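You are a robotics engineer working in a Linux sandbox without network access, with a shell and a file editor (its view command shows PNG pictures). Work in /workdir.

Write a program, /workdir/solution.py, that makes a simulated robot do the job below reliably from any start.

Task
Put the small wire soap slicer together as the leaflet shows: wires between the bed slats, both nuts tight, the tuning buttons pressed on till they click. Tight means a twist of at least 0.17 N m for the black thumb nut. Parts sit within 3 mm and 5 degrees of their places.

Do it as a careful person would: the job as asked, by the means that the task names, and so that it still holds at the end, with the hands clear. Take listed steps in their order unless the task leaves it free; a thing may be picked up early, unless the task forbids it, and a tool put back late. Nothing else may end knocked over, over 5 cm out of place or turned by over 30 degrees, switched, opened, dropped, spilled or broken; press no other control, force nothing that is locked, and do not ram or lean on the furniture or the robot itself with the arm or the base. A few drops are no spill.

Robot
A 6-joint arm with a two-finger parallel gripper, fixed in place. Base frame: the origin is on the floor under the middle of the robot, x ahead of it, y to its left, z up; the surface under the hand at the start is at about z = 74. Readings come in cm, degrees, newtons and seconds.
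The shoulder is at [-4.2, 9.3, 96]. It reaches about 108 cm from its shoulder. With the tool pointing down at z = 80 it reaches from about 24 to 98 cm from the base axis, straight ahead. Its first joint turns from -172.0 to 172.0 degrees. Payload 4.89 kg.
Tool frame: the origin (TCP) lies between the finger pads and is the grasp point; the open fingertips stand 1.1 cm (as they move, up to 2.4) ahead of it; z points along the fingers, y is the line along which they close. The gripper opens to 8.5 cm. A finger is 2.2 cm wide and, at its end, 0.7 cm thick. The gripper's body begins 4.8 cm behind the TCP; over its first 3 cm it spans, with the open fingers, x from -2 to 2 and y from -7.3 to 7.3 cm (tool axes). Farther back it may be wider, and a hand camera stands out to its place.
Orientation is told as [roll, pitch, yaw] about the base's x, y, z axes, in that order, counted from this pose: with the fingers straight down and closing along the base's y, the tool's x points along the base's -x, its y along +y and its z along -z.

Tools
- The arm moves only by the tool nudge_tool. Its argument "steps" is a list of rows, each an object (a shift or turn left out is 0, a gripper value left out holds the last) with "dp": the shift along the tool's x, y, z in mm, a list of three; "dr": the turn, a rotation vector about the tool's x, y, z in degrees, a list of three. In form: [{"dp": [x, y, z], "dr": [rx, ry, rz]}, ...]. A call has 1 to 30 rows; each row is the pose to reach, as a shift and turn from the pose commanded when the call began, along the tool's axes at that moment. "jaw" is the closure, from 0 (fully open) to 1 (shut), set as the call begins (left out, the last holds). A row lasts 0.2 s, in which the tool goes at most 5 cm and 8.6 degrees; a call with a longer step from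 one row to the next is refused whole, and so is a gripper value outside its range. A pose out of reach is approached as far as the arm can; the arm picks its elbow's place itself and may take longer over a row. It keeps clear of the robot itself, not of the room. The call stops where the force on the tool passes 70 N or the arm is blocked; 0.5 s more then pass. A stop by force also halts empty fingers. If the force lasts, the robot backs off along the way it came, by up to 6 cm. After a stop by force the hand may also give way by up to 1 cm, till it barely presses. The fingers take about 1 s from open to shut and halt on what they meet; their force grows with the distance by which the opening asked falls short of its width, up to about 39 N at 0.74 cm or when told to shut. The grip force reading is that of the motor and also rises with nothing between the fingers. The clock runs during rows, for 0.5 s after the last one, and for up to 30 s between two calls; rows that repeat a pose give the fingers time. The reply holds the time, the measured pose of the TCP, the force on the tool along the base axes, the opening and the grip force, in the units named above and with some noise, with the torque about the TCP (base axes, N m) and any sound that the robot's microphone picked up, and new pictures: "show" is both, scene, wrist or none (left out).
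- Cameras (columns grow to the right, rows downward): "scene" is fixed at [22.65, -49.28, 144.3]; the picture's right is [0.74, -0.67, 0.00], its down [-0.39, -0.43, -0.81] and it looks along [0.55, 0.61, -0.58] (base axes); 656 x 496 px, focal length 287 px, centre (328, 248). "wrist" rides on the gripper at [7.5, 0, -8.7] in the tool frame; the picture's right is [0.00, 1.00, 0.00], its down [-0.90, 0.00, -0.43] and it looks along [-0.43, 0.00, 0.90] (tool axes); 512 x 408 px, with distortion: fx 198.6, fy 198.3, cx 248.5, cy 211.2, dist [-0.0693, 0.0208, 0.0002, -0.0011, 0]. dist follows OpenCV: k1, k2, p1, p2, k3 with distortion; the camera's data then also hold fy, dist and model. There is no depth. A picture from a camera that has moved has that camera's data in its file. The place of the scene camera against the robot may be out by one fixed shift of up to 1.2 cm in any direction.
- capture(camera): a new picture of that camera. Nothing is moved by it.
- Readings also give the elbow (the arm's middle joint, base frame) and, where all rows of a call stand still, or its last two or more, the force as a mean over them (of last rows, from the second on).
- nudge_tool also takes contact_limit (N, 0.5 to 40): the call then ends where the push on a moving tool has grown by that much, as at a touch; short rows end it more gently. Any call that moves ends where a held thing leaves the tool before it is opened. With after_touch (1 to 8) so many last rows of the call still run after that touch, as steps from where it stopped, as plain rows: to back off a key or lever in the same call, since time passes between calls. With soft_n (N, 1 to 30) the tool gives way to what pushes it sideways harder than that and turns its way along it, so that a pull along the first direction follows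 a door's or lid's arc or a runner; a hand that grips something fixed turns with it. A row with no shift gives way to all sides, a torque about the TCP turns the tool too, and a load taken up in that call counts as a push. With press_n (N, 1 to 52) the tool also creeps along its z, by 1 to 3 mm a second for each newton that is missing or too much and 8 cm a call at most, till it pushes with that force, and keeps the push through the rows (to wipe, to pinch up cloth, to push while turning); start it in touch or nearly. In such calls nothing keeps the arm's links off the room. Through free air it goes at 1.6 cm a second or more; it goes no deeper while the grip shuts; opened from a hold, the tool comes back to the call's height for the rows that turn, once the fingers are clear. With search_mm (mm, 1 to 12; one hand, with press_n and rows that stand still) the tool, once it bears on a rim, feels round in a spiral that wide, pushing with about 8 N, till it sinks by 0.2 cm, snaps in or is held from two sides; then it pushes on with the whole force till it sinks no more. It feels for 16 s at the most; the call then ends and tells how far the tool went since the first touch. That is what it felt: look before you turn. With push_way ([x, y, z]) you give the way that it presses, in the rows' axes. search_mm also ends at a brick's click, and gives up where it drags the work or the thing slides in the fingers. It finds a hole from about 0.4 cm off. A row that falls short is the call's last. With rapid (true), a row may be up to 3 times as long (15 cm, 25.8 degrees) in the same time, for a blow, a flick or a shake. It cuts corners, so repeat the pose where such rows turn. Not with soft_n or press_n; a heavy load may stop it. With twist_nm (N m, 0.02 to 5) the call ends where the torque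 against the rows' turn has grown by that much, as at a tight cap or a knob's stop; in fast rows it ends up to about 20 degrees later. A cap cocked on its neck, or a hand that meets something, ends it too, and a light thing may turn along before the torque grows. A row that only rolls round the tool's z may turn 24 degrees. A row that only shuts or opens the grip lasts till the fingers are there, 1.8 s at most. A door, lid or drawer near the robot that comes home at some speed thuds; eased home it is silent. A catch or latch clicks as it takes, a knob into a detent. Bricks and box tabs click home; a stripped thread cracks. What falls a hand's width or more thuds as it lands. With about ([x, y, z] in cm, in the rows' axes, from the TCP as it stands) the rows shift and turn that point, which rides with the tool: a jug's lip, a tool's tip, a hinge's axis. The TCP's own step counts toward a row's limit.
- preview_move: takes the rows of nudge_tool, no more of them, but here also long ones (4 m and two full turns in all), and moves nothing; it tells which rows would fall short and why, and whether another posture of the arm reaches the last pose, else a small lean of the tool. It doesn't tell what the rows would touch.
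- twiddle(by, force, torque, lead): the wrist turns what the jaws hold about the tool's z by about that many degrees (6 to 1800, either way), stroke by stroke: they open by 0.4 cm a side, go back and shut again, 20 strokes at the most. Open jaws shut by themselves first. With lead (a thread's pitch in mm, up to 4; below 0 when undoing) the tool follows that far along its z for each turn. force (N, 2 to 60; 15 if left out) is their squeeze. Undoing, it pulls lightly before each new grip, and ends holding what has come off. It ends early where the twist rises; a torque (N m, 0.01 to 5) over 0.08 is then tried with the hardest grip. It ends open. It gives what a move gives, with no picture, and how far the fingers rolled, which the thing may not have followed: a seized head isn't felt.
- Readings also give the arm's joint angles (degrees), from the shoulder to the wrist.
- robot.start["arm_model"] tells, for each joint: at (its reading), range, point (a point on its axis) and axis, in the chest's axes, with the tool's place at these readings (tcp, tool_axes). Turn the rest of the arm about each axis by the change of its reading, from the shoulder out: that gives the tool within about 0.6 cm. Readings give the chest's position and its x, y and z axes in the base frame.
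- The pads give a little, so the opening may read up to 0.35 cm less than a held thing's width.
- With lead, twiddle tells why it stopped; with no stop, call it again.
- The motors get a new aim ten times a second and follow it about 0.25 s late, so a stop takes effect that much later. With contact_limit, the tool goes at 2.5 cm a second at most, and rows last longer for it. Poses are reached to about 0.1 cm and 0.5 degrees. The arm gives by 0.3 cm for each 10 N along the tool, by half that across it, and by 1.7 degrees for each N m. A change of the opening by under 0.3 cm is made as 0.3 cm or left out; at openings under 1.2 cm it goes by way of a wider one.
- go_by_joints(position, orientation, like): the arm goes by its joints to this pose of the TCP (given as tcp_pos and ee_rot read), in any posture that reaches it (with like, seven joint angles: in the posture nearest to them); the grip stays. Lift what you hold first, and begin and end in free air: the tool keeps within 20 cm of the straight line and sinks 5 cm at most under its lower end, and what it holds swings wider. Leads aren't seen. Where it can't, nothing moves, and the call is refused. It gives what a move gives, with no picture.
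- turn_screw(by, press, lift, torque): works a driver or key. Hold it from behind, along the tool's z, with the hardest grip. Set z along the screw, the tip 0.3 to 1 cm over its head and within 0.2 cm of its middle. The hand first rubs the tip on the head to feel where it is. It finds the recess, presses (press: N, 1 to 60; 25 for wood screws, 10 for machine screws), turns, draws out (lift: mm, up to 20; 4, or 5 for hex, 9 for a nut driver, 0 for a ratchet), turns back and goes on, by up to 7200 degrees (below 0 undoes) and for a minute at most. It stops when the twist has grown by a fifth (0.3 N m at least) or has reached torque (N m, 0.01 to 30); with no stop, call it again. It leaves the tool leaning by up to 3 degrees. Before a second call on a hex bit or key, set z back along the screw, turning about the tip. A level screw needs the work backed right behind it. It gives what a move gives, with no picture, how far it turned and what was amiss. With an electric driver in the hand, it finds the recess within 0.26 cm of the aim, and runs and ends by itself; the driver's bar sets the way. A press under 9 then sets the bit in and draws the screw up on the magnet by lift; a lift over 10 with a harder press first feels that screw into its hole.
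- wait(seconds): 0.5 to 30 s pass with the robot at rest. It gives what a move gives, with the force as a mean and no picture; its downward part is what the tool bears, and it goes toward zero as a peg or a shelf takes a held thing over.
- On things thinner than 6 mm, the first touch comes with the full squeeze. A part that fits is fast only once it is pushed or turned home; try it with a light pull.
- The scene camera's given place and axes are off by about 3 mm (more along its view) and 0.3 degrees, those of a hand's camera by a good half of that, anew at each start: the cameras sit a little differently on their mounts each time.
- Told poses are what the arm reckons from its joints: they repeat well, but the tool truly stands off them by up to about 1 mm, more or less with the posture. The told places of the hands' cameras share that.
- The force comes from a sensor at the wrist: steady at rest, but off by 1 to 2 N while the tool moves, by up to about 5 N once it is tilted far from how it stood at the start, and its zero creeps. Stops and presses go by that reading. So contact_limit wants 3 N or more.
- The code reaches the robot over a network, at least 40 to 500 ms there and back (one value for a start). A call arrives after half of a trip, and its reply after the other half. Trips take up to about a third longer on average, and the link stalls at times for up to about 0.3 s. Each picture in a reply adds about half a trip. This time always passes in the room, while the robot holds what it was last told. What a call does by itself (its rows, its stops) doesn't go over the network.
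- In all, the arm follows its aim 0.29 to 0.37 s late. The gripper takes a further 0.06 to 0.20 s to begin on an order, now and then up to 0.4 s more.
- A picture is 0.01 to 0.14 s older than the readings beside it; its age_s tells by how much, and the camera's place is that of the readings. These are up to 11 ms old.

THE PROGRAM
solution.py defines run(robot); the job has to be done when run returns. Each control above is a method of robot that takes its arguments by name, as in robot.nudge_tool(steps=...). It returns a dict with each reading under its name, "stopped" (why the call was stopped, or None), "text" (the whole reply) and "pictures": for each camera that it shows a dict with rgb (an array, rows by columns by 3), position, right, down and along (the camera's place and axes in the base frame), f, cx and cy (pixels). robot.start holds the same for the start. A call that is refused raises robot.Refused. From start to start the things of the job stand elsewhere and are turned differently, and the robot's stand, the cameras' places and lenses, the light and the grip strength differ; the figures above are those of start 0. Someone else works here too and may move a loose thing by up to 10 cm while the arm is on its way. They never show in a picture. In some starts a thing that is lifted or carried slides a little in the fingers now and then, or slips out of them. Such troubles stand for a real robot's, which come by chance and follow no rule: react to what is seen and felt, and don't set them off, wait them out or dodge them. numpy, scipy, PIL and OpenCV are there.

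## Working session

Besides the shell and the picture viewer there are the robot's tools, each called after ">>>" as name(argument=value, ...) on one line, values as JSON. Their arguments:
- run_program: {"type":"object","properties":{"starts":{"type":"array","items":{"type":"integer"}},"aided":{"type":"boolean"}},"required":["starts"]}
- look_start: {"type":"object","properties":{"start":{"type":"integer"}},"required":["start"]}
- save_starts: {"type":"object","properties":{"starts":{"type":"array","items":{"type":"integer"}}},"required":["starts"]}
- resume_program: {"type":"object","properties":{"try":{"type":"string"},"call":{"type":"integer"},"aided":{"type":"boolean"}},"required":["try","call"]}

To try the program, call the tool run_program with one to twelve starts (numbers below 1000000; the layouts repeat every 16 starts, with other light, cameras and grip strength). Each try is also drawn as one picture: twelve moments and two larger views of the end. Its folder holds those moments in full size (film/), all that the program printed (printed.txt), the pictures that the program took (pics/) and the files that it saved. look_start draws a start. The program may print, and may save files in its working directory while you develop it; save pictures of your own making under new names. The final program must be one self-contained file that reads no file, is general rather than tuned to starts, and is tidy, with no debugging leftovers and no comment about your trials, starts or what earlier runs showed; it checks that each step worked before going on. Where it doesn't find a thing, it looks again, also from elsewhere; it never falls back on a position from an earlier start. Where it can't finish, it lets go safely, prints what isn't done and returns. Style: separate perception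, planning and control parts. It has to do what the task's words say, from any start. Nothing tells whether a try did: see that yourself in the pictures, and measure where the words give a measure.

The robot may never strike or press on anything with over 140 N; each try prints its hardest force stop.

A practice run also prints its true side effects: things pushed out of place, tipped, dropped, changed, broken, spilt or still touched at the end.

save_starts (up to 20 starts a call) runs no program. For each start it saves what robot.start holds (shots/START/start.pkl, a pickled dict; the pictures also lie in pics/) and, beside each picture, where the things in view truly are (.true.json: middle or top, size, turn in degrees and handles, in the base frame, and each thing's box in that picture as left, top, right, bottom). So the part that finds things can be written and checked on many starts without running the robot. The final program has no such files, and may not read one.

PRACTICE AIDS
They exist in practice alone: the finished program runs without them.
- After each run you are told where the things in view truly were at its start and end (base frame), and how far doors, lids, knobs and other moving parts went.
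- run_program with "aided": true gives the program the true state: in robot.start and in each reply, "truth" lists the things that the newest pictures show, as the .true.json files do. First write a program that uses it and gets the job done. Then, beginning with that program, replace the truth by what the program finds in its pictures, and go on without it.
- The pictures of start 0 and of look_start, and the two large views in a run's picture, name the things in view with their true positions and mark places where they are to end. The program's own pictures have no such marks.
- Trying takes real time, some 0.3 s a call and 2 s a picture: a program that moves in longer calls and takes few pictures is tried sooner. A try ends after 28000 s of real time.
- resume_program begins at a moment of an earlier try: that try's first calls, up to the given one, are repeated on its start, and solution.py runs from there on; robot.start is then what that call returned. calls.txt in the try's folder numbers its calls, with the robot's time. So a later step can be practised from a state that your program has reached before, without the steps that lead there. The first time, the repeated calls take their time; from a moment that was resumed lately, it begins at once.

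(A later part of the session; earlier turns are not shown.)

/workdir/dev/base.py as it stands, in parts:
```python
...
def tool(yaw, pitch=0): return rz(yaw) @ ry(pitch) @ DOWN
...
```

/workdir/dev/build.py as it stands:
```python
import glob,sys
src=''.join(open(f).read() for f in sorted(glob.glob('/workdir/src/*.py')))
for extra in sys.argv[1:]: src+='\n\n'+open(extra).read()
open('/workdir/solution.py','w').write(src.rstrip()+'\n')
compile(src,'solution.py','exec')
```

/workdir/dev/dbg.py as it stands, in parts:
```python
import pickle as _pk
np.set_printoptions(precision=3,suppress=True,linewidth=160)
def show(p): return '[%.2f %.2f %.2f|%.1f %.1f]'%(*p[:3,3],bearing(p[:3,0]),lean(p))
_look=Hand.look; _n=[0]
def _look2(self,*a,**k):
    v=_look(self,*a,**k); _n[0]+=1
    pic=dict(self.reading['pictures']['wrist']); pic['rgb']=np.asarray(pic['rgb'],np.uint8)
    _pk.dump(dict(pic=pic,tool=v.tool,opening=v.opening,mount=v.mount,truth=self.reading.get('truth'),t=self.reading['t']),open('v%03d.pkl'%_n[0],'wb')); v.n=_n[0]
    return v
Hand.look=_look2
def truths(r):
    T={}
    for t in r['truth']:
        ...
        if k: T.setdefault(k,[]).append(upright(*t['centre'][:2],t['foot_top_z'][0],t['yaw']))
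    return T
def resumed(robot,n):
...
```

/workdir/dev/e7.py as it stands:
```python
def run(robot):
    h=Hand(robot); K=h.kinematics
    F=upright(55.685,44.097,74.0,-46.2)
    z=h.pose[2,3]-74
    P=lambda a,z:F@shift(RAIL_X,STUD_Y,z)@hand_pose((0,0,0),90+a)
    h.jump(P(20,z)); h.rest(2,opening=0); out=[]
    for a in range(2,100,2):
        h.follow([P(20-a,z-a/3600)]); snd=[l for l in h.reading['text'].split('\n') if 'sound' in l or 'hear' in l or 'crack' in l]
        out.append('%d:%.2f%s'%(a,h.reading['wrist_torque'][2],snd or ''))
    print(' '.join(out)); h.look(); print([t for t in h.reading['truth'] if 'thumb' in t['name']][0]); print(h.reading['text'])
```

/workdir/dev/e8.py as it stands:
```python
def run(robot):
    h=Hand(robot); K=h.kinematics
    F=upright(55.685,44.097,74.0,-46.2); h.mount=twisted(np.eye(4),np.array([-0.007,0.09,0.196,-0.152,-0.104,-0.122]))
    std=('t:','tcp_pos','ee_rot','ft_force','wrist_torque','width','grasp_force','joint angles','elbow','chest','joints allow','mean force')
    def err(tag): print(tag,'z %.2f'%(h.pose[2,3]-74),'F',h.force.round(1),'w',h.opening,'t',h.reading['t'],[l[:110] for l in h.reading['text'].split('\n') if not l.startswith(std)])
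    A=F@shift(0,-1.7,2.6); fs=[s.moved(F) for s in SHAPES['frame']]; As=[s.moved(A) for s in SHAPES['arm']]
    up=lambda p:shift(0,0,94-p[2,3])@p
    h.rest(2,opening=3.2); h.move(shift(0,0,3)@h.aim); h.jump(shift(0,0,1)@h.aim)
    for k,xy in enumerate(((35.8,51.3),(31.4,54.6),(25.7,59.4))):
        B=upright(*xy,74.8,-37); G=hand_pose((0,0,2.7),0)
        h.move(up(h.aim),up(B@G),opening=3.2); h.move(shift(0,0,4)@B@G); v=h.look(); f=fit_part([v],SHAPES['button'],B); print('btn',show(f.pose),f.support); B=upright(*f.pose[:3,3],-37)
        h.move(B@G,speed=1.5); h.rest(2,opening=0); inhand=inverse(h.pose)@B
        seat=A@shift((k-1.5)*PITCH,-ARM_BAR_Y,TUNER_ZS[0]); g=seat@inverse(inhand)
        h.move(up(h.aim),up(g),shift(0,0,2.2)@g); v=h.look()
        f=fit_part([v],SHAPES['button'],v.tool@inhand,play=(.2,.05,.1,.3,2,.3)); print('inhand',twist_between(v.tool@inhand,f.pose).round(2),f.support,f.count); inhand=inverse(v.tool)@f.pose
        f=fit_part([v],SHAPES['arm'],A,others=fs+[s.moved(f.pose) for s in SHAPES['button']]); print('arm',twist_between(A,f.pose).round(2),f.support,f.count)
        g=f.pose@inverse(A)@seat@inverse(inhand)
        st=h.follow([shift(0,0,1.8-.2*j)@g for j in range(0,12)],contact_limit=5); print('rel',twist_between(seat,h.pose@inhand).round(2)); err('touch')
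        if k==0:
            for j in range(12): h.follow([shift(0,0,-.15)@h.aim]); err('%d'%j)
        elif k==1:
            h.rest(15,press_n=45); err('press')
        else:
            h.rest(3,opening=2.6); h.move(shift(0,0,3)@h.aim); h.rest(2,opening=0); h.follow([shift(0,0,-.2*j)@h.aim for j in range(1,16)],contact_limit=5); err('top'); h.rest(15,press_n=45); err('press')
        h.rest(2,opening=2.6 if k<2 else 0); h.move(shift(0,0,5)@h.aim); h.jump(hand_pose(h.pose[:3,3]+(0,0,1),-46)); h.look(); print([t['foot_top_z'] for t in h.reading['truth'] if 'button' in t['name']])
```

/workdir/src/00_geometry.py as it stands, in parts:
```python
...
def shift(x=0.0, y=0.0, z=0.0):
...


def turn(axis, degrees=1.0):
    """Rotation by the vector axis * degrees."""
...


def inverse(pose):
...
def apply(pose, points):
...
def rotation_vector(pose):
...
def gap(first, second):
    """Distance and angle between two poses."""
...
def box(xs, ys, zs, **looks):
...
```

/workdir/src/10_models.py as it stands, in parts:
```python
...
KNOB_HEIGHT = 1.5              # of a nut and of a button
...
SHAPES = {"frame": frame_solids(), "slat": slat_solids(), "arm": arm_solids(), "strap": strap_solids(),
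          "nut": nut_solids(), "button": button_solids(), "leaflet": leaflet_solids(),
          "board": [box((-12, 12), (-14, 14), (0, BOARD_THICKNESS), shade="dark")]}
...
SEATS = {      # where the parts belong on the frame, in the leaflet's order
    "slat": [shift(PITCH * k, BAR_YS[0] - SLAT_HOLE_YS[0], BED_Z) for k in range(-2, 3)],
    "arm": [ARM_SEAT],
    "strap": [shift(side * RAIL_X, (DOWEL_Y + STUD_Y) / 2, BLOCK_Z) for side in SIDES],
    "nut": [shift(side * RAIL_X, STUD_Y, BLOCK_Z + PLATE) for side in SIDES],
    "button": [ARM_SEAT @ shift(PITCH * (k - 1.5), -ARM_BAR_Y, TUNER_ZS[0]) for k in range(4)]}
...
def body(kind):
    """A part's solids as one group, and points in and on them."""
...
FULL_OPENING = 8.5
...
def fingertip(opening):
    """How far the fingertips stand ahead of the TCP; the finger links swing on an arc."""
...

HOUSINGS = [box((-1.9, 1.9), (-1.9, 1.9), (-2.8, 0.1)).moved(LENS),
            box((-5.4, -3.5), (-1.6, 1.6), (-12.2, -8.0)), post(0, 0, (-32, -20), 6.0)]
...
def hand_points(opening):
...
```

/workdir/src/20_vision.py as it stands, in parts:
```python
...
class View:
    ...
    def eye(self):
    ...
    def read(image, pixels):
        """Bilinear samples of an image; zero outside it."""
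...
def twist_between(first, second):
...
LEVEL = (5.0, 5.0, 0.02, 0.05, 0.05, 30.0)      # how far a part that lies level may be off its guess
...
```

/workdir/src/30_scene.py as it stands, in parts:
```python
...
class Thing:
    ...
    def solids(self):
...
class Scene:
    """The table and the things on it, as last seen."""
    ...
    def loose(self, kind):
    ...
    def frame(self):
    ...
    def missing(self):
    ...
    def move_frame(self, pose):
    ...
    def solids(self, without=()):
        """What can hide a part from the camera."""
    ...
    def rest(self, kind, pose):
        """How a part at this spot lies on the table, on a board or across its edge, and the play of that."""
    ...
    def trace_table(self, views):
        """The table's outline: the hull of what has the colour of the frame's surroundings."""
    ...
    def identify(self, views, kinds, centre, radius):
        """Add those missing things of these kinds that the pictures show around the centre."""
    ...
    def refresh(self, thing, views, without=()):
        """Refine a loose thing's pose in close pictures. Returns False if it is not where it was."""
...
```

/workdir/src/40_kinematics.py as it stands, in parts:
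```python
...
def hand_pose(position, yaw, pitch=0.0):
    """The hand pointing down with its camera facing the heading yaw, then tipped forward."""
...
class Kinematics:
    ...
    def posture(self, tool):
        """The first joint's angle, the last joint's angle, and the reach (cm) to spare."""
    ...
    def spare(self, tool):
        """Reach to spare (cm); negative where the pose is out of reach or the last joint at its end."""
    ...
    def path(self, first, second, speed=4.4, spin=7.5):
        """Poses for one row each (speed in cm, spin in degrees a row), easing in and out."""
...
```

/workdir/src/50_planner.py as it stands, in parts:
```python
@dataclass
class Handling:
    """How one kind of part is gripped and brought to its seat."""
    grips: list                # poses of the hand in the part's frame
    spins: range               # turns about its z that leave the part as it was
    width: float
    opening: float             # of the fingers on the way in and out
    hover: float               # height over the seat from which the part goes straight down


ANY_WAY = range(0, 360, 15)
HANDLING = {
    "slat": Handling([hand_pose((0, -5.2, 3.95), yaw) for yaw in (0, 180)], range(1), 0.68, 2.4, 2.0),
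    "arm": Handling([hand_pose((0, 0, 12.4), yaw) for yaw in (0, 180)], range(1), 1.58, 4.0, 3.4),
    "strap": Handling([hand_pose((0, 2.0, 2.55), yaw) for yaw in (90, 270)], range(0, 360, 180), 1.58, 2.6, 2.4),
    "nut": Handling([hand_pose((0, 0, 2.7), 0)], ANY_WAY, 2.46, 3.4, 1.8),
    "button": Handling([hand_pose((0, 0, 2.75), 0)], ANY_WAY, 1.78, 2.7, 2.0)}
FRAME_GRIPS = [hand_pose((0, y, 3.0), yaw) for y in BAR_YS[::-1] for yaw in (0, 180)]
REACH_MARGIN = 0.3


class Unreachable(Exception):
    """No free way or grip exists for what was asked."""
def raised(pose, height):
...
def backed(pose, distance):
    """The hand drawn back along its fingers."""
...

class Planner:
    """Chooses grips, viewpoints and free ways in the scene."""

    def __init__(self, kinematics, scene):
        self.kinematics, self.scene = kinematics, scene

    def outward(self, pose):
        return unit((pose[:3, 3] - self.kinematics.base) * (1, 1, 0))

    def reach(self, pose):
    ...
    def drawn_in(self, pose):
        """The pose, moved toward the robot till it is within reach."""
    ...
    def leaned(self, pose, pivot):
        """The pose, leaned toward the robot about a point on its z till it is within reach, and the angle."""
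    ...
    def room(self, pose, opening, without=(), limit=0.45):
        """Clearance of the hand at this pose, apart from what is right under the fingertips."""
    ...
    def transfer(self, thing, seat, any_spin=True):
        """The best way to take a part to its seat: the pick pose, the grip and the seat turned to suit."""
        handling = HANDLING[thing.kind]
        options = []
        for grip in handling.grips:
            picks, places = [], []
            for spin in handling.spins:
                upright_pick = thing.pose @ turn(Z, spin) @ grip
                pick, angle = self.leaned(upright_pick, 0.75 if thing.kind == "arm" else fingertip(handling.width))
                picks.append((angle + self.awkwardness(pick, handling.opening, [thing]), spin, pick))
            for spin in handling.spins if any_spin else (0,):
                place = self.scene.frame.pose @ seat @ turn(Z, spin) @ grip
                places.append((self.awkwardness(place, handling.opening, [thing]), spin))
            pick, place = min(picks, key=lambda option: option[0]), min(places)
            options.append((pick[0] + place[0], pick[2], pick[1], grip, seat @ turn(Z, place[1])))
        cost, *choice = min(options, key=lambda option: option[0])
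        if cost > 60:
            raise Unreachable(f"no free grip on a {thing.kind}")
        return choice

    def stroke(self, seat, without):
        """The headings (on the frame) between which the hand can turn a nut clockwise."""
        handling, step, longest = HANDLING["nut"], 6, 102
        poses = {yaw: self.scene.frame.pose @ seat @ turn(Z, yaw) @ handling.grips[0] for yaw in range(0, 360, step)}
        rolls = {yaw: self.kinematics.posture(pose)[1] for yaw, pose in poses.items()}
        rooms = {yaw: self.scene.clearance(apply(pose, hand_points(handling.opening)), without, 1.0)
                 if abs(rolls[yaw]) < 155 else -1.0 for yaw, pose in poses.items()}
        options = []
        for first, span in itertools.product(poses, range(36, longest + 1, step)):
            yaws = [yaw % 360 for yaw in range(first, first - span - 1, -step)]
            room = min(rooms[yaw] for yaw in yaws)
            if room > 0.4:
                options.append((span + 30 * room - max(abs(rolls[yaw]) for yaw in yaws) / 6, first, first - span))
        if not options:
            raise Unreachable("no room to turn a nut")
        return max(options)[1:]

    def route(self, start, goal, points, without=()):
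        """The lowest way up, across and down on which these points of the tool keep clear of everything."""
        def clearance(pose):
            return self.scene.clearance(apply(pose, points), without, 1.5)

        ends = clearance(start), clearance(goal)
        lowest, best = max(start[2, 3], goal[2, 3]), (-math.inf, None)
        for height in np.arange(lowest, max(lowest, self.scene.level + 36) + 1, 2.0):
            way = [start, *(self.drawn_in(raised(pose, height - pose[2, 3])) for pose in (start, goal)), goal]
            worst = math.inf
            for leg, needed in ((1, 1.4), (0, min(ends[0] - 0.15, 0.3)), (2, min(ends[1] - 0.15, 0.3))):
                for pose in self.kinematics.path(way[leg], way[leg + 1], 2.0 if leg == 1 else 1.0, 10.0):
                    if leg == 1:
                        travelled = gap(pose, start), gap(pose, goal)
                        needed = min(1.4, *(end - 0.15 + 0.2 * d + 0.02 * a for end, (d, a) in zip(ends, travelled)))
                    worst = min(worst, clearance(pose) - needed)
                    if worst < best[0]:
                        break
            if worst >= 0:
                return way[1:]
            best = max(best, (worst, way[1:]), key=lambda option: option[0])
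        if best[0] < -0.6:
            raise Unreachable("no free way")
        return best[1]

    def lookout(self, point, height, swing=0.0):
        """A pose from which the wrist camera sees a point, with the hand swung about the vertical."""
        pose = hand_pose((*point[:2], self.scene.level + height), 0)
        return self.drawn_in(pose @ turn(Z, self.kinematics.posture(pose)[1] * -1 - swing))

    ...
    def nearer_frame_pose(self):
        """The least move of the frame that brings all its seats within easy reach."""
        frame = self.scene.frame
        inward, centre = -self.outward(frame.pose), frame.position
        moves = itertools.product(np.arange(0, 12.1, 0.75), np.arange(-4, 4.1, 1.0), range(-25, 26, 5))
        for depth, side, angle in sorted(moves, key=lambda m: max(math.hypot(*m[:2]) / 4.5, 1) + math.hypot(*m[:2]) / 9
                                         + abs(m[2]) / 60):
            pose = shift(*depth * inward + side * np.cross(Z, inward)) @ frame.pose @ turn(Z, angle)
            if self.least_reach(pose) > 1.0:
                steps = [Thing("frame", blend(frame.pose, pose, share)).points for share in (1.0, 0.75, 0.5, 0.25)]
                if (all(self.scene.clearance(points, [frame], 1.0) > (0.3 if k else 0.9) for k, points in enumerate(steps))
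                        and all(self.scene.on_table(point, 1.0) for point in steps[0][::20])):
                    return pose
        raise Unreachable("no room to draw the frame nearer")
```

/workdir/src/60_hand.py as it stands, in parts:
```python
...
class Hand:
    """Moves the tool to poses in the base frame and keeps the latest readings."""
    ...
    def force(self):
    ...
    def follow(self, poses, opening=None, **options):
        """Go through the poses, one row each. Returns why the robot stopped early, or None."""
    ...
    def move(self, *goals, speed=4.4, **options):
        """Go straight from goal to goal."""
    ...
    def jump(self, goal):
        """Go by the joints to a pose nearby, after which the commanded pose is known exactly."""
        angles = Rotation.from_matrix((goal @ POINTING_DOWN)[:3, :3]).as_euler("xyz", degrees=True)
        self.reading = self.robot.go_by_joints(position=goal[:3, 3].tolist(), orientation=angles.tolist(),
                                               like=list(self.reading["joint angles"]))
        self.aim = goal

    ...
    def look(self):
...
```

```bash
cd /workdir; python - <<'EOF'
s=open('src/50_planner.py').read()
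s=s.replace("hand_pose((0, 2.0, 2.55), yaw)","hand_pose((0, 2.3, 2.6), yaw)")
s=s.replace('''        rooms = {yaw: self.scene.clearance(apply(pose, hand_points(handling.opening)), without, 1.0)
                 if abs(rolls[yaw]) < 155 else -1.0 for yaw, pose in poses.items()}
''','''        rooms = {yaw: self.room(pose, handling.opening, without, 0.6) if abs(rolls[yaw]) < 155 else -1.0
                 for yaw, pose in poses.items()}
''').replace("if room > 0.4:","if room > 0.45:").replace("span + 30 * room","span + 60 * room")
a=s.index("    def route"); b=s.index("    def lookout")
s=s[:a]+'''    def slack(self, way, points, without):
        """By how much these points of the tool keep more than the needed distance from things on a way."""
        def clearance(pose):
            return self.scene.clearance(apply(pose, points), without, 1.5)

        ends = [(pose, clearance(pose) - 0.15) for pose in (way[0], way[-1])]
        least = math.inf
        for first, second in zip(way, way[1:]):
            for pose in self.kinematics.path(first, second, 1.5, 8.0):
                needed = min(1.4, *(room + 0.2 * math.hypot(*(pose - end)[:2, 3]) for end, room in ends))
                least = min(least, clearance(pose) - needed)
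                if least < -0.8:
                    return least
        return least

    def route(self, start, goal, points, without=()):
        """The lowest way up, across and down on which these points of the tool keep clear of everything."""
        lowest, tried = max(start[2, 3], goal[2, 3]), []
        for height in np.arange(lowest, max(lowest, self.scene.level + 36) + 1, 2.0):
            corners = [raised(pose, height - pose[2, 3]) for pose in (start, goal)]
            choices = [[pose] if self.reach(pose) > REACH_MARGIN else [self.drawn_in(pose), self.leaned(pose, 0)[0]]
                       for pose in corners]
            for vias in itertools.product(*choices):
                if min(self.kinematics.spare(pose) for pose in vias) >= 0:
                    tried.append((self.slack([start, *vias, goal], points, without), [*vias, goal]))
                    if tried[-1][0] >= 0:
                        return tried[-1][1]
        slack, way = max(tried, key=lambda option: option[0], default=(-math.inf, None))
        if slack < -0.6:
            raise Unreachable("no free way")
        return way

'''+s[b:]
open('src/50_planner.py','w').write(s)
s=open('src/10_models.py').read()
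s=s.replace("box((-1.9, 1.9), (-1.9, 1.9), (-2.8, 0.1))","box((-1.8, 1.8), (-1.7, 1.7), (-2.8, 0.0))")
open('src/10_models.py','w').write(s)
EOF
cat > src/70_job.py <<'EOF'
# ======================================================================================
# Control: the job
# ======================================================================================

SURVEY_BEARINGS = (8, 27, 46, 65, 84)
SURVEY_RADIUS, SURVEY_HEIGHT = 68.0, 30.0
LOOK_HEIGHT = 4.5                                # over a grip, for the last look at a part
IN_HAND = (0.3, 0.04, 0.12, 0.3, 2.0, 0.3)       # play of a held part, along and about the tool's axes
THREAD_LEAD = 0.1
NUT_TRAVEL = 0.51                                # from where a nut first bears on its stud to where it is tight
BUTTON_TRAVEL = 0.7
TIGHT, TIGHT_AIM = 0.2, 0.26                     # N m, with a margin over what the task asks
ATTEMPTS = 5


class Mishap(Exception):
    """A step did not work out; the hand is empty again or still holds the part."""


class Assembly:
    """Puts the slicer together, step by step."""

    def __init__(self, robot):
        self.hand = Hand(robot)
        self.scene = Scene()
        self.planner = Planner(self.hand.kinematics, self.scene)
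        self.held, self.in_hand = None, None

    # ---- moving about ----

    def travel(self, goal, opening=None):
        """Go to a pose by a free way, with whatever the hand holds."""
        widths = {round(width, 1) for width in (self.hand.opening, opening) if width is not None}
        points = [hand_points(width) for width in widths]
        if self.held:
            points.append(apply(self.in_hand, body(self.held.kind)[1]))
        way = self.planner.route(self.hand.aim, goal, np.vstack(points), [self.held])
        stopped = self.hand.move(*way, opening=opening)
        self.check_hold()
        if stopped:
            raise Mishap(f"stopped on the way: {stopped}")

    def check_hold(self):
        if self.held:
            self.held.pose = self.hand.pose @ self.in_hand
            if abs(self.hand.opening - HANDLING[self.held.kind].width) > 0.35:
                lost, self.held = self.held, None
                self.scene.things.remove(lost)
                self.last_seen = lost.position
                raise Mishap(f"a {lost.kind} slipped from the fingers")

    def withdraw(self, height):
        self.hand.move(self.planner.drawn_in(raised(self.hand.aim, height)), speed=2.0)

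    # ---- finding things ----

    def sweep(self):
        """Pictures along an arc over the table."""
        hand, views = self.hand, []
        base, pan = hand.kinematics.base, hand.kinematics.posture(hand.pose)[0]
        height = self.scene.level + SURVEY_HEIGHT
        hand.move(self.planner.drawn_in(raised(hand.aim, max(0.0, height - hand.aim[2, 3]))))
        for angle in sorted(SURVEY_BEARINGS, reverse=pan > np.mean(SURVEY_BEARINGS)):
            point = base * (1, 1, 0) + apply(turn(Z, angle), (SURVEY_RADIUS, 0, height))
            hand.move(hand_pose(point, angle), opening=FULL_OPENING)
            views.append(hand.look())
        return views

    def survey(self):
        """Find the frame, calibrate the wrist camera on it, and find everything else."""
        scene, views = self.scene, self.sweep()
        centre = views[len(views) // 2].tool[:3, 3]
        scene.identify(views, ["frame"], centre, 60)
        if not scene.all("frame"):
            raise Unreachable("the frame was not found")
        scene.trace_table(views)
        scene.identify(views, ["leaflet", "arm"], centre, 60)
        close = []
        for swing in (-110, 0, 110):
            self.travel(self.planner.lookout(scene.frame.position, 15, swing))
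            close.append(self.hand.look())
        others = scene.solids([scene.frame])
        fit = fit_part(close + views, SHAPES["frame"], scene.frame.pose, (2, 2, 1, 0.05, 0.05, 5), others,
                       reaches=(6, 4, 2.5, 1.5, 1.5), calibrate=True)
        if fit.support < 0.5:
            raise Unreachable("the frame could not be measured")
        self.hand.mount, scene.level = close[0].mount, fit.pose[2, 3]
        scene.things = [Thing("frame", fit.pose)]
        for kinds in (["leaflet", "board"], ["arm", "slat"], ["strap", "nut", "button"]):
            scene.identify(views, kinds, centre, 60)

    def search(self, kind, centre):
        """Look for a part of this kind around a point, from above and from both sides."""
        views = []
        for swing in (0, -70, 70):
            self.travel(self.planner.lookout(centre, 20, swing), FULL_OPENING)
            views.append(self.hand.look())
            if len(views) > 1:
                self.scene.identify(views, [kind], centre, 22)
            if kind not in self.scene.missing():
                return
        self.scene.identify(self.sweep() + views, [kind], self.scene.frame.position, 60)

    def locate_frame(self, views):
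        """Measure the frame, and with it all that is mounted on it."""
        scene = self.scene
        fit = fit_part(views, SHAPES["frame"], scene.frame.pose, LEVEL, scene.solids([scene.frame]))
        if fit.support > 0.5:
            scene.move_frame(fit.pose)
        return fit.support > 0.5

    # ---- picking up ----

    def pick(self, thing, seat):
        """Take a part in the grip that suits its seat. Returns the seat, turned as the part will sit."""
        hand, scene, handling = self.hand, self.scene, HANDLING[thing.kind]
        for _ in range(3):
            pick, spin, grip, turned_seat = self.planner.transfer(thing, seat, thing.kind != "nut")
            hover = self.planner.drawn_in(backed(pick, LOOK_HEIGHT))
            views, planned = [], thing.pose
            if scene.rest(thing.kind, thing.pose)[1] is LOOSE:
                side = -np.sign(hover[:3, 1] @ self.planner.outward(hover)) or 1
                self.travel(self.planner.drawn_in(raised(hover @ shift(y=6 * side), 3)), handling.opening)
                views.append(hand.look())
            self.travel(hover, handling.opening)
            views.append(hand.look())
            if not scene.refresh(thing, views):
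                scene.things.remove(thing)
                self.last_seen = thing.position
                raise Mishap(f"a {thing.kind} is not where it was")
            if np.linalg.norm(thing.position - planned[:3, 3]) < 0.8:
                break
        pick = self.planner.leaned(thing.pose @ turn(Z, spin) @ grip, handling.pivot)[0]
        hand.move(backed(pick, 2.0), speed=2.0)
        if hand.follow([backed(pick, distance) for distance in np.linspace(1.6, 0, 5)], contact_limit=6):
            if gap(hand.pose, pick)[0] > 0.4:
                hand.move(hover, speed=2.0)
                raise Mishap(f"the fingers met something beside a {thing.kind}")
            hand.jump(backed(hand.pose, 0.15))
        hand.rest(3, opening=0.0)
        if abs(hand.opening - handling.width) > 0.3:
            hand.rest(3, opening=handling.opening)
            hand.move(hover, speed=2.0)
            raise Mishap(f"the grip on a {thing.kind} failed")
        self.held, self.in_hand = thing, squared(inverse(hand.pose) @ thing.pose @ turn(Z, spin), grip, handling.pivot)
        hand.move(self.planner.drawn_in(backed(hand.aim, 2.5)), speed=1.5)
        self.check_hold()
        return turned_seat

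    # ---- putting down ----

    def measure_held(self, view):
        thing = self.held
        axes = np.abs(self.in_hand[:3, :3])
        play = np.concatenate([IN_HAND[:3] @ axes, IN_HAND[3:] @ axes])
        fit = fit_part([view], SHAPES[thing.kind], view.tool @ self.in_hand, play, self.scene.solids([thing]))
        if fit.support > 0.4:
            thing.pose, self.in_hand = fit.pose, inverse(view.tool) @ fit.pose
        return fit.support > 0.4

    def lower_onto(self, seat):
        """Bring the held part down on its seat. Returns how far above the seat it came to bear."""
        hand, scene, handling = self.hand, self.scene, HANDLING[self.held.kind]

        def goal():
            return scene.frame.pose @ seat @ inverse(self.in_hand)

        for _ in range(3):
            self.travel(raised(goal(), handling.hover))
            view, before = hand.look(), goal()
            self.check_hold()
            self.measure_held(view)
            if not self.locate_frame([view]):
                raise Mishap("the frame is not where it was")
            if gap(before, goal())[0] < 0.5 and gap(before, goal())[1] < 2.5:
                break
        hand.jump(raised(goal(), handling.hover - 0.3))
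        miss = apply(scene.frame.pose @ seat, handling.key) - apply(hand.pose @ self.in_hand, handling.key)
        end = shift(*miss) @ hand.aim
        touched = hand.follow([raised(end, height) for height in np.arange(handling.hover - 0.8, -0.3, -0.2)],
                              contact_limit=5)
        self.check_hold()
        return (inverse(scene.frame.pose @ seat) @ self.held.pose @ [*handling.key, 1])[2] - handling.key[2]

    def place(self, seat, bearing_height=0.0):
        """Set the held part into its seat, so that it bears no higher than this."""
        handling = HANDLING[self.held.kind]
        for _ in range(ATTEMPTS):
            height = self.lower_onto(raised(seat, bearing_height))
            if height < handling.tolerance:
                return
            self.hand.jump(raised(self.hand.pose, 1.0))
        raise Mishap(f"a {self.held.kind} does not go into its seat")

    def release(self, seat):
        thing, self.held = self.held, None
        self.hand.rest(3, opening=HANDLING[thing.kind].opening)
        thing.seat, thing.pose = seat, self.scene.frame.pose @ seat
        self.withdraw(3.5)

    def inspect(self, thing):
        """Check that a part sits in its seat; if not, it counts as loose again."""
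        view = self.hand.look()
        self.locate_frame([view])
        fit = fit_part([view], SHAPES[thing.kind], thing.pose, (0.3, 0.3, 0.3, 2, 2, 2), self.scene.solids([thing]))
        distance, angle = gap(thing.pose, fit.pose)
        return fit.support, distance, angle

    # ---- the steps ----

    def screw_down(self, seat, first, last):
        """Run the held nut down its stud, stroke by stroke, and tighten it."""
        hand, handling = self.hand, HANDLING["nut"]
        stud = self.scene.frame.pose @ seat
        depth = 0.0

        def pose(yaw, turned):
            return raised(stud @ turn(Z, yaw) @ handling.grips[0], max(0.0, NUT_TRAVEL - THREAD_LEAD * turned / 360))

        span, turned = first - last, 0.0
        steps = np.linspace(0, span, math.ceil(span / 12) + 1)[1:]
        while turned < 1.6 * 360 * NUT_TRAVEL / THREAD_LEAD:
            rows = [pose(first, turned)] * 2 + [pose(first - step, turned + step) for step in steps]
            stopped = hand.follow(rows, opening=0.0, twist_nm=0.1)
            self.held = None
            if abs(hand.opening - handling.width) > 0.3:
                raise Mishap("the nut is not on its stud")
            turned += span
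            hand.rest(2, opening=handling.opening)
            hand.jump(pose(first, turned))
            if stopped and self.tighten(lambda step: pose(first - step, turned), span):
                return
        raise Mishap("the nut does not draw tight")

    def tighten(self, pose, span):
        """Turn a nut on in small steps while reading the twist. Returns whether it is tight."""
        hand, twists = self.hand, [0.0]
        hand.rest(3, opening=0.0)
        for step in np.arange(3, span, 3):
            hand.follow([pose(step)])
            twists.append(hand.reading["wrist_torque"][2])
            if min(twists[-2:]) > TIGHT_AIM or twists[-1] > TIGHT_AIM + 0.06:
                break
        hand.rest(2, opening=HANDLING["nut"].opening)
        hand.jump(pose(0))
        return max(map(min, zip(twists, twists[1:]))) > TIGHT

    def press_button(self, thing):
        """Press a button home with the closed fingertips."""
        hand = self.hand
        top = thing.pose @ hand_pose((0, 0, KNOB_HEIGHT + fingertip(0)), 0)
        hand.rest(3, opening=0.0)
        hand.jump(raised(top, 1.3))
        hand.follow([raised(top, height) for height in np.arange(1.1, -0.4, -0.15)], contact_limit=4)
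        for _ in range(16):
            hand.follow([raised(hand.aim, -0.15)])
            if abs(hand.force[2]) > 50:
                break
        hand.jump(raised(top, 3.5))

    def install(self, kind, seat):
        scene = self.scene
        for _ in range(ATTEMPTS):
            try:
                if not self.held:
                    if not scene.loose(kind):
                        self.search(kind, self.last_seen)
                    if not scene.loose(kind):
                        raise Unreachable(f"a {kind} was not found")
                    target = (scene.frame.pose @ seat)[:3, 3]
                    thing = min(scene.loose(kind), key=lambda thing: np.linalg.norm(thing.position - target))
                    if kind == "nut":
                        first, last = self.planner.stroke(seat, [thing])
                    turned_seat = self.pick(thing, seat @ turn(Z, first) if kind == "nut" else seat)
                self.place(turned_seat, {"nut": NUT_TRAVEL, "button": BUTTON_TRAVEL}.get(kind, 0.0))
                if kind == "nut":
                    self.screw_down(seat, first, last)
                    self.held = thing
                self.release(turned_seat)
                if kind == "button":
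                    self.press_button(thing)
                self.inspect(thing)
                return
            except Mishap as mishap:
                print(mishap)
        raise Unreachable(f"a {kind} could not be put in place")

    def assemble(self):
        self.survey()
        self.last_seen = self.scene.frame.position
        for kind, seats in SEATS.items():
            for seat in seats:
                self.install(kind, seat)
        self.travel(self.planner.lookout(self.scene.frame.position, 26))


def run(robot):
    Assembly(robot).assemble()
EOF
python - <<'EOF'
s=open('/workdir/src/50_planner.py').read()
a=s.index("@dataclass\nclass Handling"); b=s.index("FRAME_GRIPS")
s='''@dataclass
class Handling:
    """How one kind of part is gripped and brought to its seat."""
    grips: list                # poses of the hand in the part's frame
    spins: range               # turns about its z that leave the part as it was
    width: float
    opening: float             # of the fingers on the way in and out
    hover: float               # height over the seat from which the part goes straight down
    tolerance: float           # how much too high it may bear and still count as entered
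    key: tuple = (0, 0, 0)     # the middle of what has to meet the seat
    pivot: float = 2.3         # the point on the tool's z about which a grip may lean


ANY_WAY = range(0, 360, 15)
HANDLING = {
    "slat": Handling([hand_pose((0, -5.2, 3.95), yaw) for yaw in (0, 180)], range(1), 0.68, 2.4, 2.0, 0.3),
    "arm": Handling([hand_pose((0, 0, 12.4), yaw) for yaw in (0, 180)], range(1), 1.58, 4.0, 3.4, 0.4, pivot=0.75),
    "strap": Handling([hand_pose((0, 2.3, 2.6), yaw) for yaw in (90, 270)], range(0, 360, 180), 1.58, 2.6, 2.4, 0.3),
    "nut": Handling([hand_pose((0, 0, 2.7), 0)], ANY_WAY, 2.46, 3.3, 1.4, 0.12),
    "button": Handling([hand_pose((0, 0, 2.75), 0)], ANY_WAY, 1.78, 2.7, 1.4, 0.15)}
'''+s[b:]
s=s.replace('''                upright_pick = thing.pose @ turn(Z, spin) @ grip
                pick, angle = self.leaned(upright_pick, 0.75 if thing.kind == "arm" else fingertip(handling.width))
''','''                pick, angle = self.leaned(thing.pose @ turn(Z, spin) @ grip, handling.pivot)
''')
s=s.replace('''class Planner:''','''def squared(in_hand, grip, pivot):
    """A part's pose in the hand once the pads have centred it and turned it square to themselves."""
    slip = shift(z=-pivot) @ in_hand @ grip @ shift(z=pivot)
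    kept = shift(slip[0, 3], 0, slip[2, 3]) @ turn(Y, rotation_vector(slip)[1])
    return shift(z=pivot) @ kept @ shift(z=-pivot) @ inverse(grip)


class Planner:''')
open('/workdir/src/50_planner.py','w').write(s)
EOF
cat >> dev/dbg.py <<'EOF'
_std=('t:','tcp_pos','ee_rot','ft_force','wrist_torque','width','grasp_force','joint angles','elbow','chest','joints allow','mean force')
def _extra(h): return [l[:140] for l in h.reading['text'].split('\n') if l.strip() and not l.startswith(_std)]
_log=open('log.txt','w')
def log(*a): print(*a,file=_log,flush=True)
_calls=[0]
class _Proxy:
    def __init__(s,r): s._r=r; s.start=r.start; s.Refused=r.Refused
    def __getattr__(s,k):
        f=getattr(s._r,k)
        def g(**kw):
            r=f(**kw); _calls[0]+=1
            ex=[l[:160] for l in r['text'].split('\n') if l.strip() and not l.startswith(_std) and 'pics/' not in l]
            log('    #%d %.0fs %s%s %s z%.2f F%s Tz%.2f w%.2f g%.0f %s'%(_calls[0],r['t'],k[:5],len(kw.get('steps',[])) or '',{a:(round(b,2) if isinstance(b,float) else b) for a,b in kw.items() if a not in('steps','position','orientation','like')} or '',r['tcp_pos'][2]-74,np.round(r.get('mean force',r['ft_force']),1),r['wrist_torque'][2],r['width'],r['grasp_force'],ex or ''))
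            return r
        return g
_fit=fit_part
def fit_part(views,shape,guess,*a,**k):
    f=_fit(views,shape,guess,*a,**k)
    if k.get('search',8)!=5: log('  fit',[n for n in SHAPES if SHAPES[n] is shape],[getattr(v,'n',0) for v in views],twist_between(guess,f.pose).round(2),'s%.2f n%d'%(f.support,f.count),show(f.pose))
    return f
def _wrap(cls,name):
    f=getattr(cls,name)
    def g(self,*a,**k):
        d=[x.kind+show(x.pose) if isinstance(x,Thing) else show(x) if isinstance(x,np.ndarray) and x.shape==(4,4) else x for x in a if isinstance(x,(Thing,np.ndarray,str))]
        log('>',name,*d)
        try: r=f(self,*a,**k)
        except Exception as e:
            log('!',name,repr(e)); raise
        if name=='lower_onto' and self.held: log('<',name,round(r,2),twist_between(self.scene.frame.pose@a[0],self.held.pose).round(2))
        elif name=='survey':
            log('mount',twist_between(np.eye(4),self.hand.mount).round(2),'missing',self.scene.missing())
            for t in self.scene.things: log('   ',t.kind,show(t.pose))
        elif r is not None and not isinstance(r,(np.ndarray,list)): log('<',name,r)
        return r
    setattr(cls,name,g)
if 'Assembly' in globals():
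    for _m in ('survey','search','pick','lower_onto','release','inspect','screw_down','tighten','press_button','install','draw_frame_nearer','recover'):
        if hasattr(Assembly,_m): _wrap(Assembly,_m)
    _run=run
    def run(robot): _run(_Proxy(robot))
EOF
python dev/build.py dev/dbg.py
```

```text
(no output)
```

>>> run_program(starts=[43])

```text
start 43: the program crashed; ended at 798 s after 430 calls; force stops 0; side effects: wc button is still touched; picture: runs/021_start43/film.png
truly, at the start (base frame, cm): slicer frame middle [55.8, 44.1, 76.8], turned -46.0 degrees; four wire arm middle [37.7, 67.7, 81.0], turned -37.0 degrees; bed slat middle [75.2, 37.6, 76.7], turned -45.0 degrees; bed slat middle [78.5, 34.3, 76.7], turned -45.0 degrees; bed slat middle [81.8, 31.0, 76.7], turned -45.0 degrees; bed slat middle [85.2, 27.6, 76.7], turned -45.0 degrees; bed slat middle [88.5, 24.3, 76.7], turned -45.0 degrees; bearing strap middle [89.4, 13.3, 74.4], turned 44.0 degrees; bearing strap middle [60.0, 20.9, 75.0], turned 104.0 degrees; tuning button middle [22.6, 61.2, 75.5], turned -37.0 degrees; tuning button middle [25.7, 59.4, 75.5], turned -161.0 degrees; tuning button middle [31.4, 54.6, 75.5], turned -37.0 degrees; tuning button middle [35.8, 51.3, 75.5], turned -37.0 degrees; black thumb nut middle [64.6, 25.8, 75.5], turned 148.0 degrees; black thumb nut middle [77.5, 14.6, 75.5], turned -45.0 degrees; slicer arm board middle [35.5, 64.7, 74.4], turned -37.0 degrees
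truly, at the end (base frame, cm): slicer frame middle [55.8, 44.1, 76.8], turned -46.0 degrees; four wire arm middle [54.6, 42.9, 82.8], turned -46.0 degrees; bed slat middle [50.8, 47.3, 78.1], turned -47.0 degrees; bed slat middle [52.9, 45.2, 78.1], turned -46.0 degrees; bed slat middle [54.8, 43.2, 78.1], turned -46.0 degrees; bed slat middle [56.7, 41.1, 78.1], turned -46.0 degrees; bed slat middle [58.8, 39.0, 78.1], turned -46.0 degrees; bearing strap middle [68.3, 41.7, 78.4], turned -46.0 degrees; bearing strap middle [53.8, 56.6, 78.4], turned 134.0 degrees; tuning button middle [22.6, 61.2, 75.5], turned -37.0 degrees; tuning button middle [25.7, 59.5, 75.5], turned -161.0 degrees; tuning button middle [31.4, 54.6, 75.5], turned -37.0 degrees; tuning button middle [45.8, 40.5, 79.7], turned 17.0 degrees; black thumb nut middle [70.1, 43.4, 79.6], turned -50.0 degrees; slicer arm board middle [35.5, 64.7, 74.4], turned -37.0 degrees; slicer parts board middle [77.1, 26.3, 74.4], turned -45.0 degrees
a nut is not where it was
a nut is not where it was
Traceback (most recent call last):
  File "solution.py", line 1572, in run
    def run(robot): _run(_Proxy(robot))
                    ~~~~^^^^^^^^^^^^^^^
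  File "solution.py", line 1510, in run
    Assembly(robot).assemble()
    ~~~~~~~~~~~~~~~~~~~~~~~~^^
  File "solution.py", line 1505, in assemble
    self.install(kind, seat)
    ~~~~~~~~~~~~^^^^^^^^^^^^
  File "solution.py", line 1558, in g
    try: r=f(self,*a,**k)
           ~^^^^^^^^^^^^^
  File "solution.py", line 1493, in install
    self.press_button(thing)
    ~~~~~~~~~~~~~~~~~^^^^^^^
  File "solution.py", line 1558, in g
    try: r=f(self,*a,**k)
           ~^^^^^^^^^^^^^
  File "solution.py", line 1468, in press_button
    hand.follow([raised(hand.aim, -0.15)])
    ~~~~~~~~~~~^^^^^^^^^^^^^^^^^^^^^^^^^^^
  File "solution.py", line 1188, in follow
    raise RuntimeError("the hand did not arrive")
RuntimeError: the hand did not arrive
```

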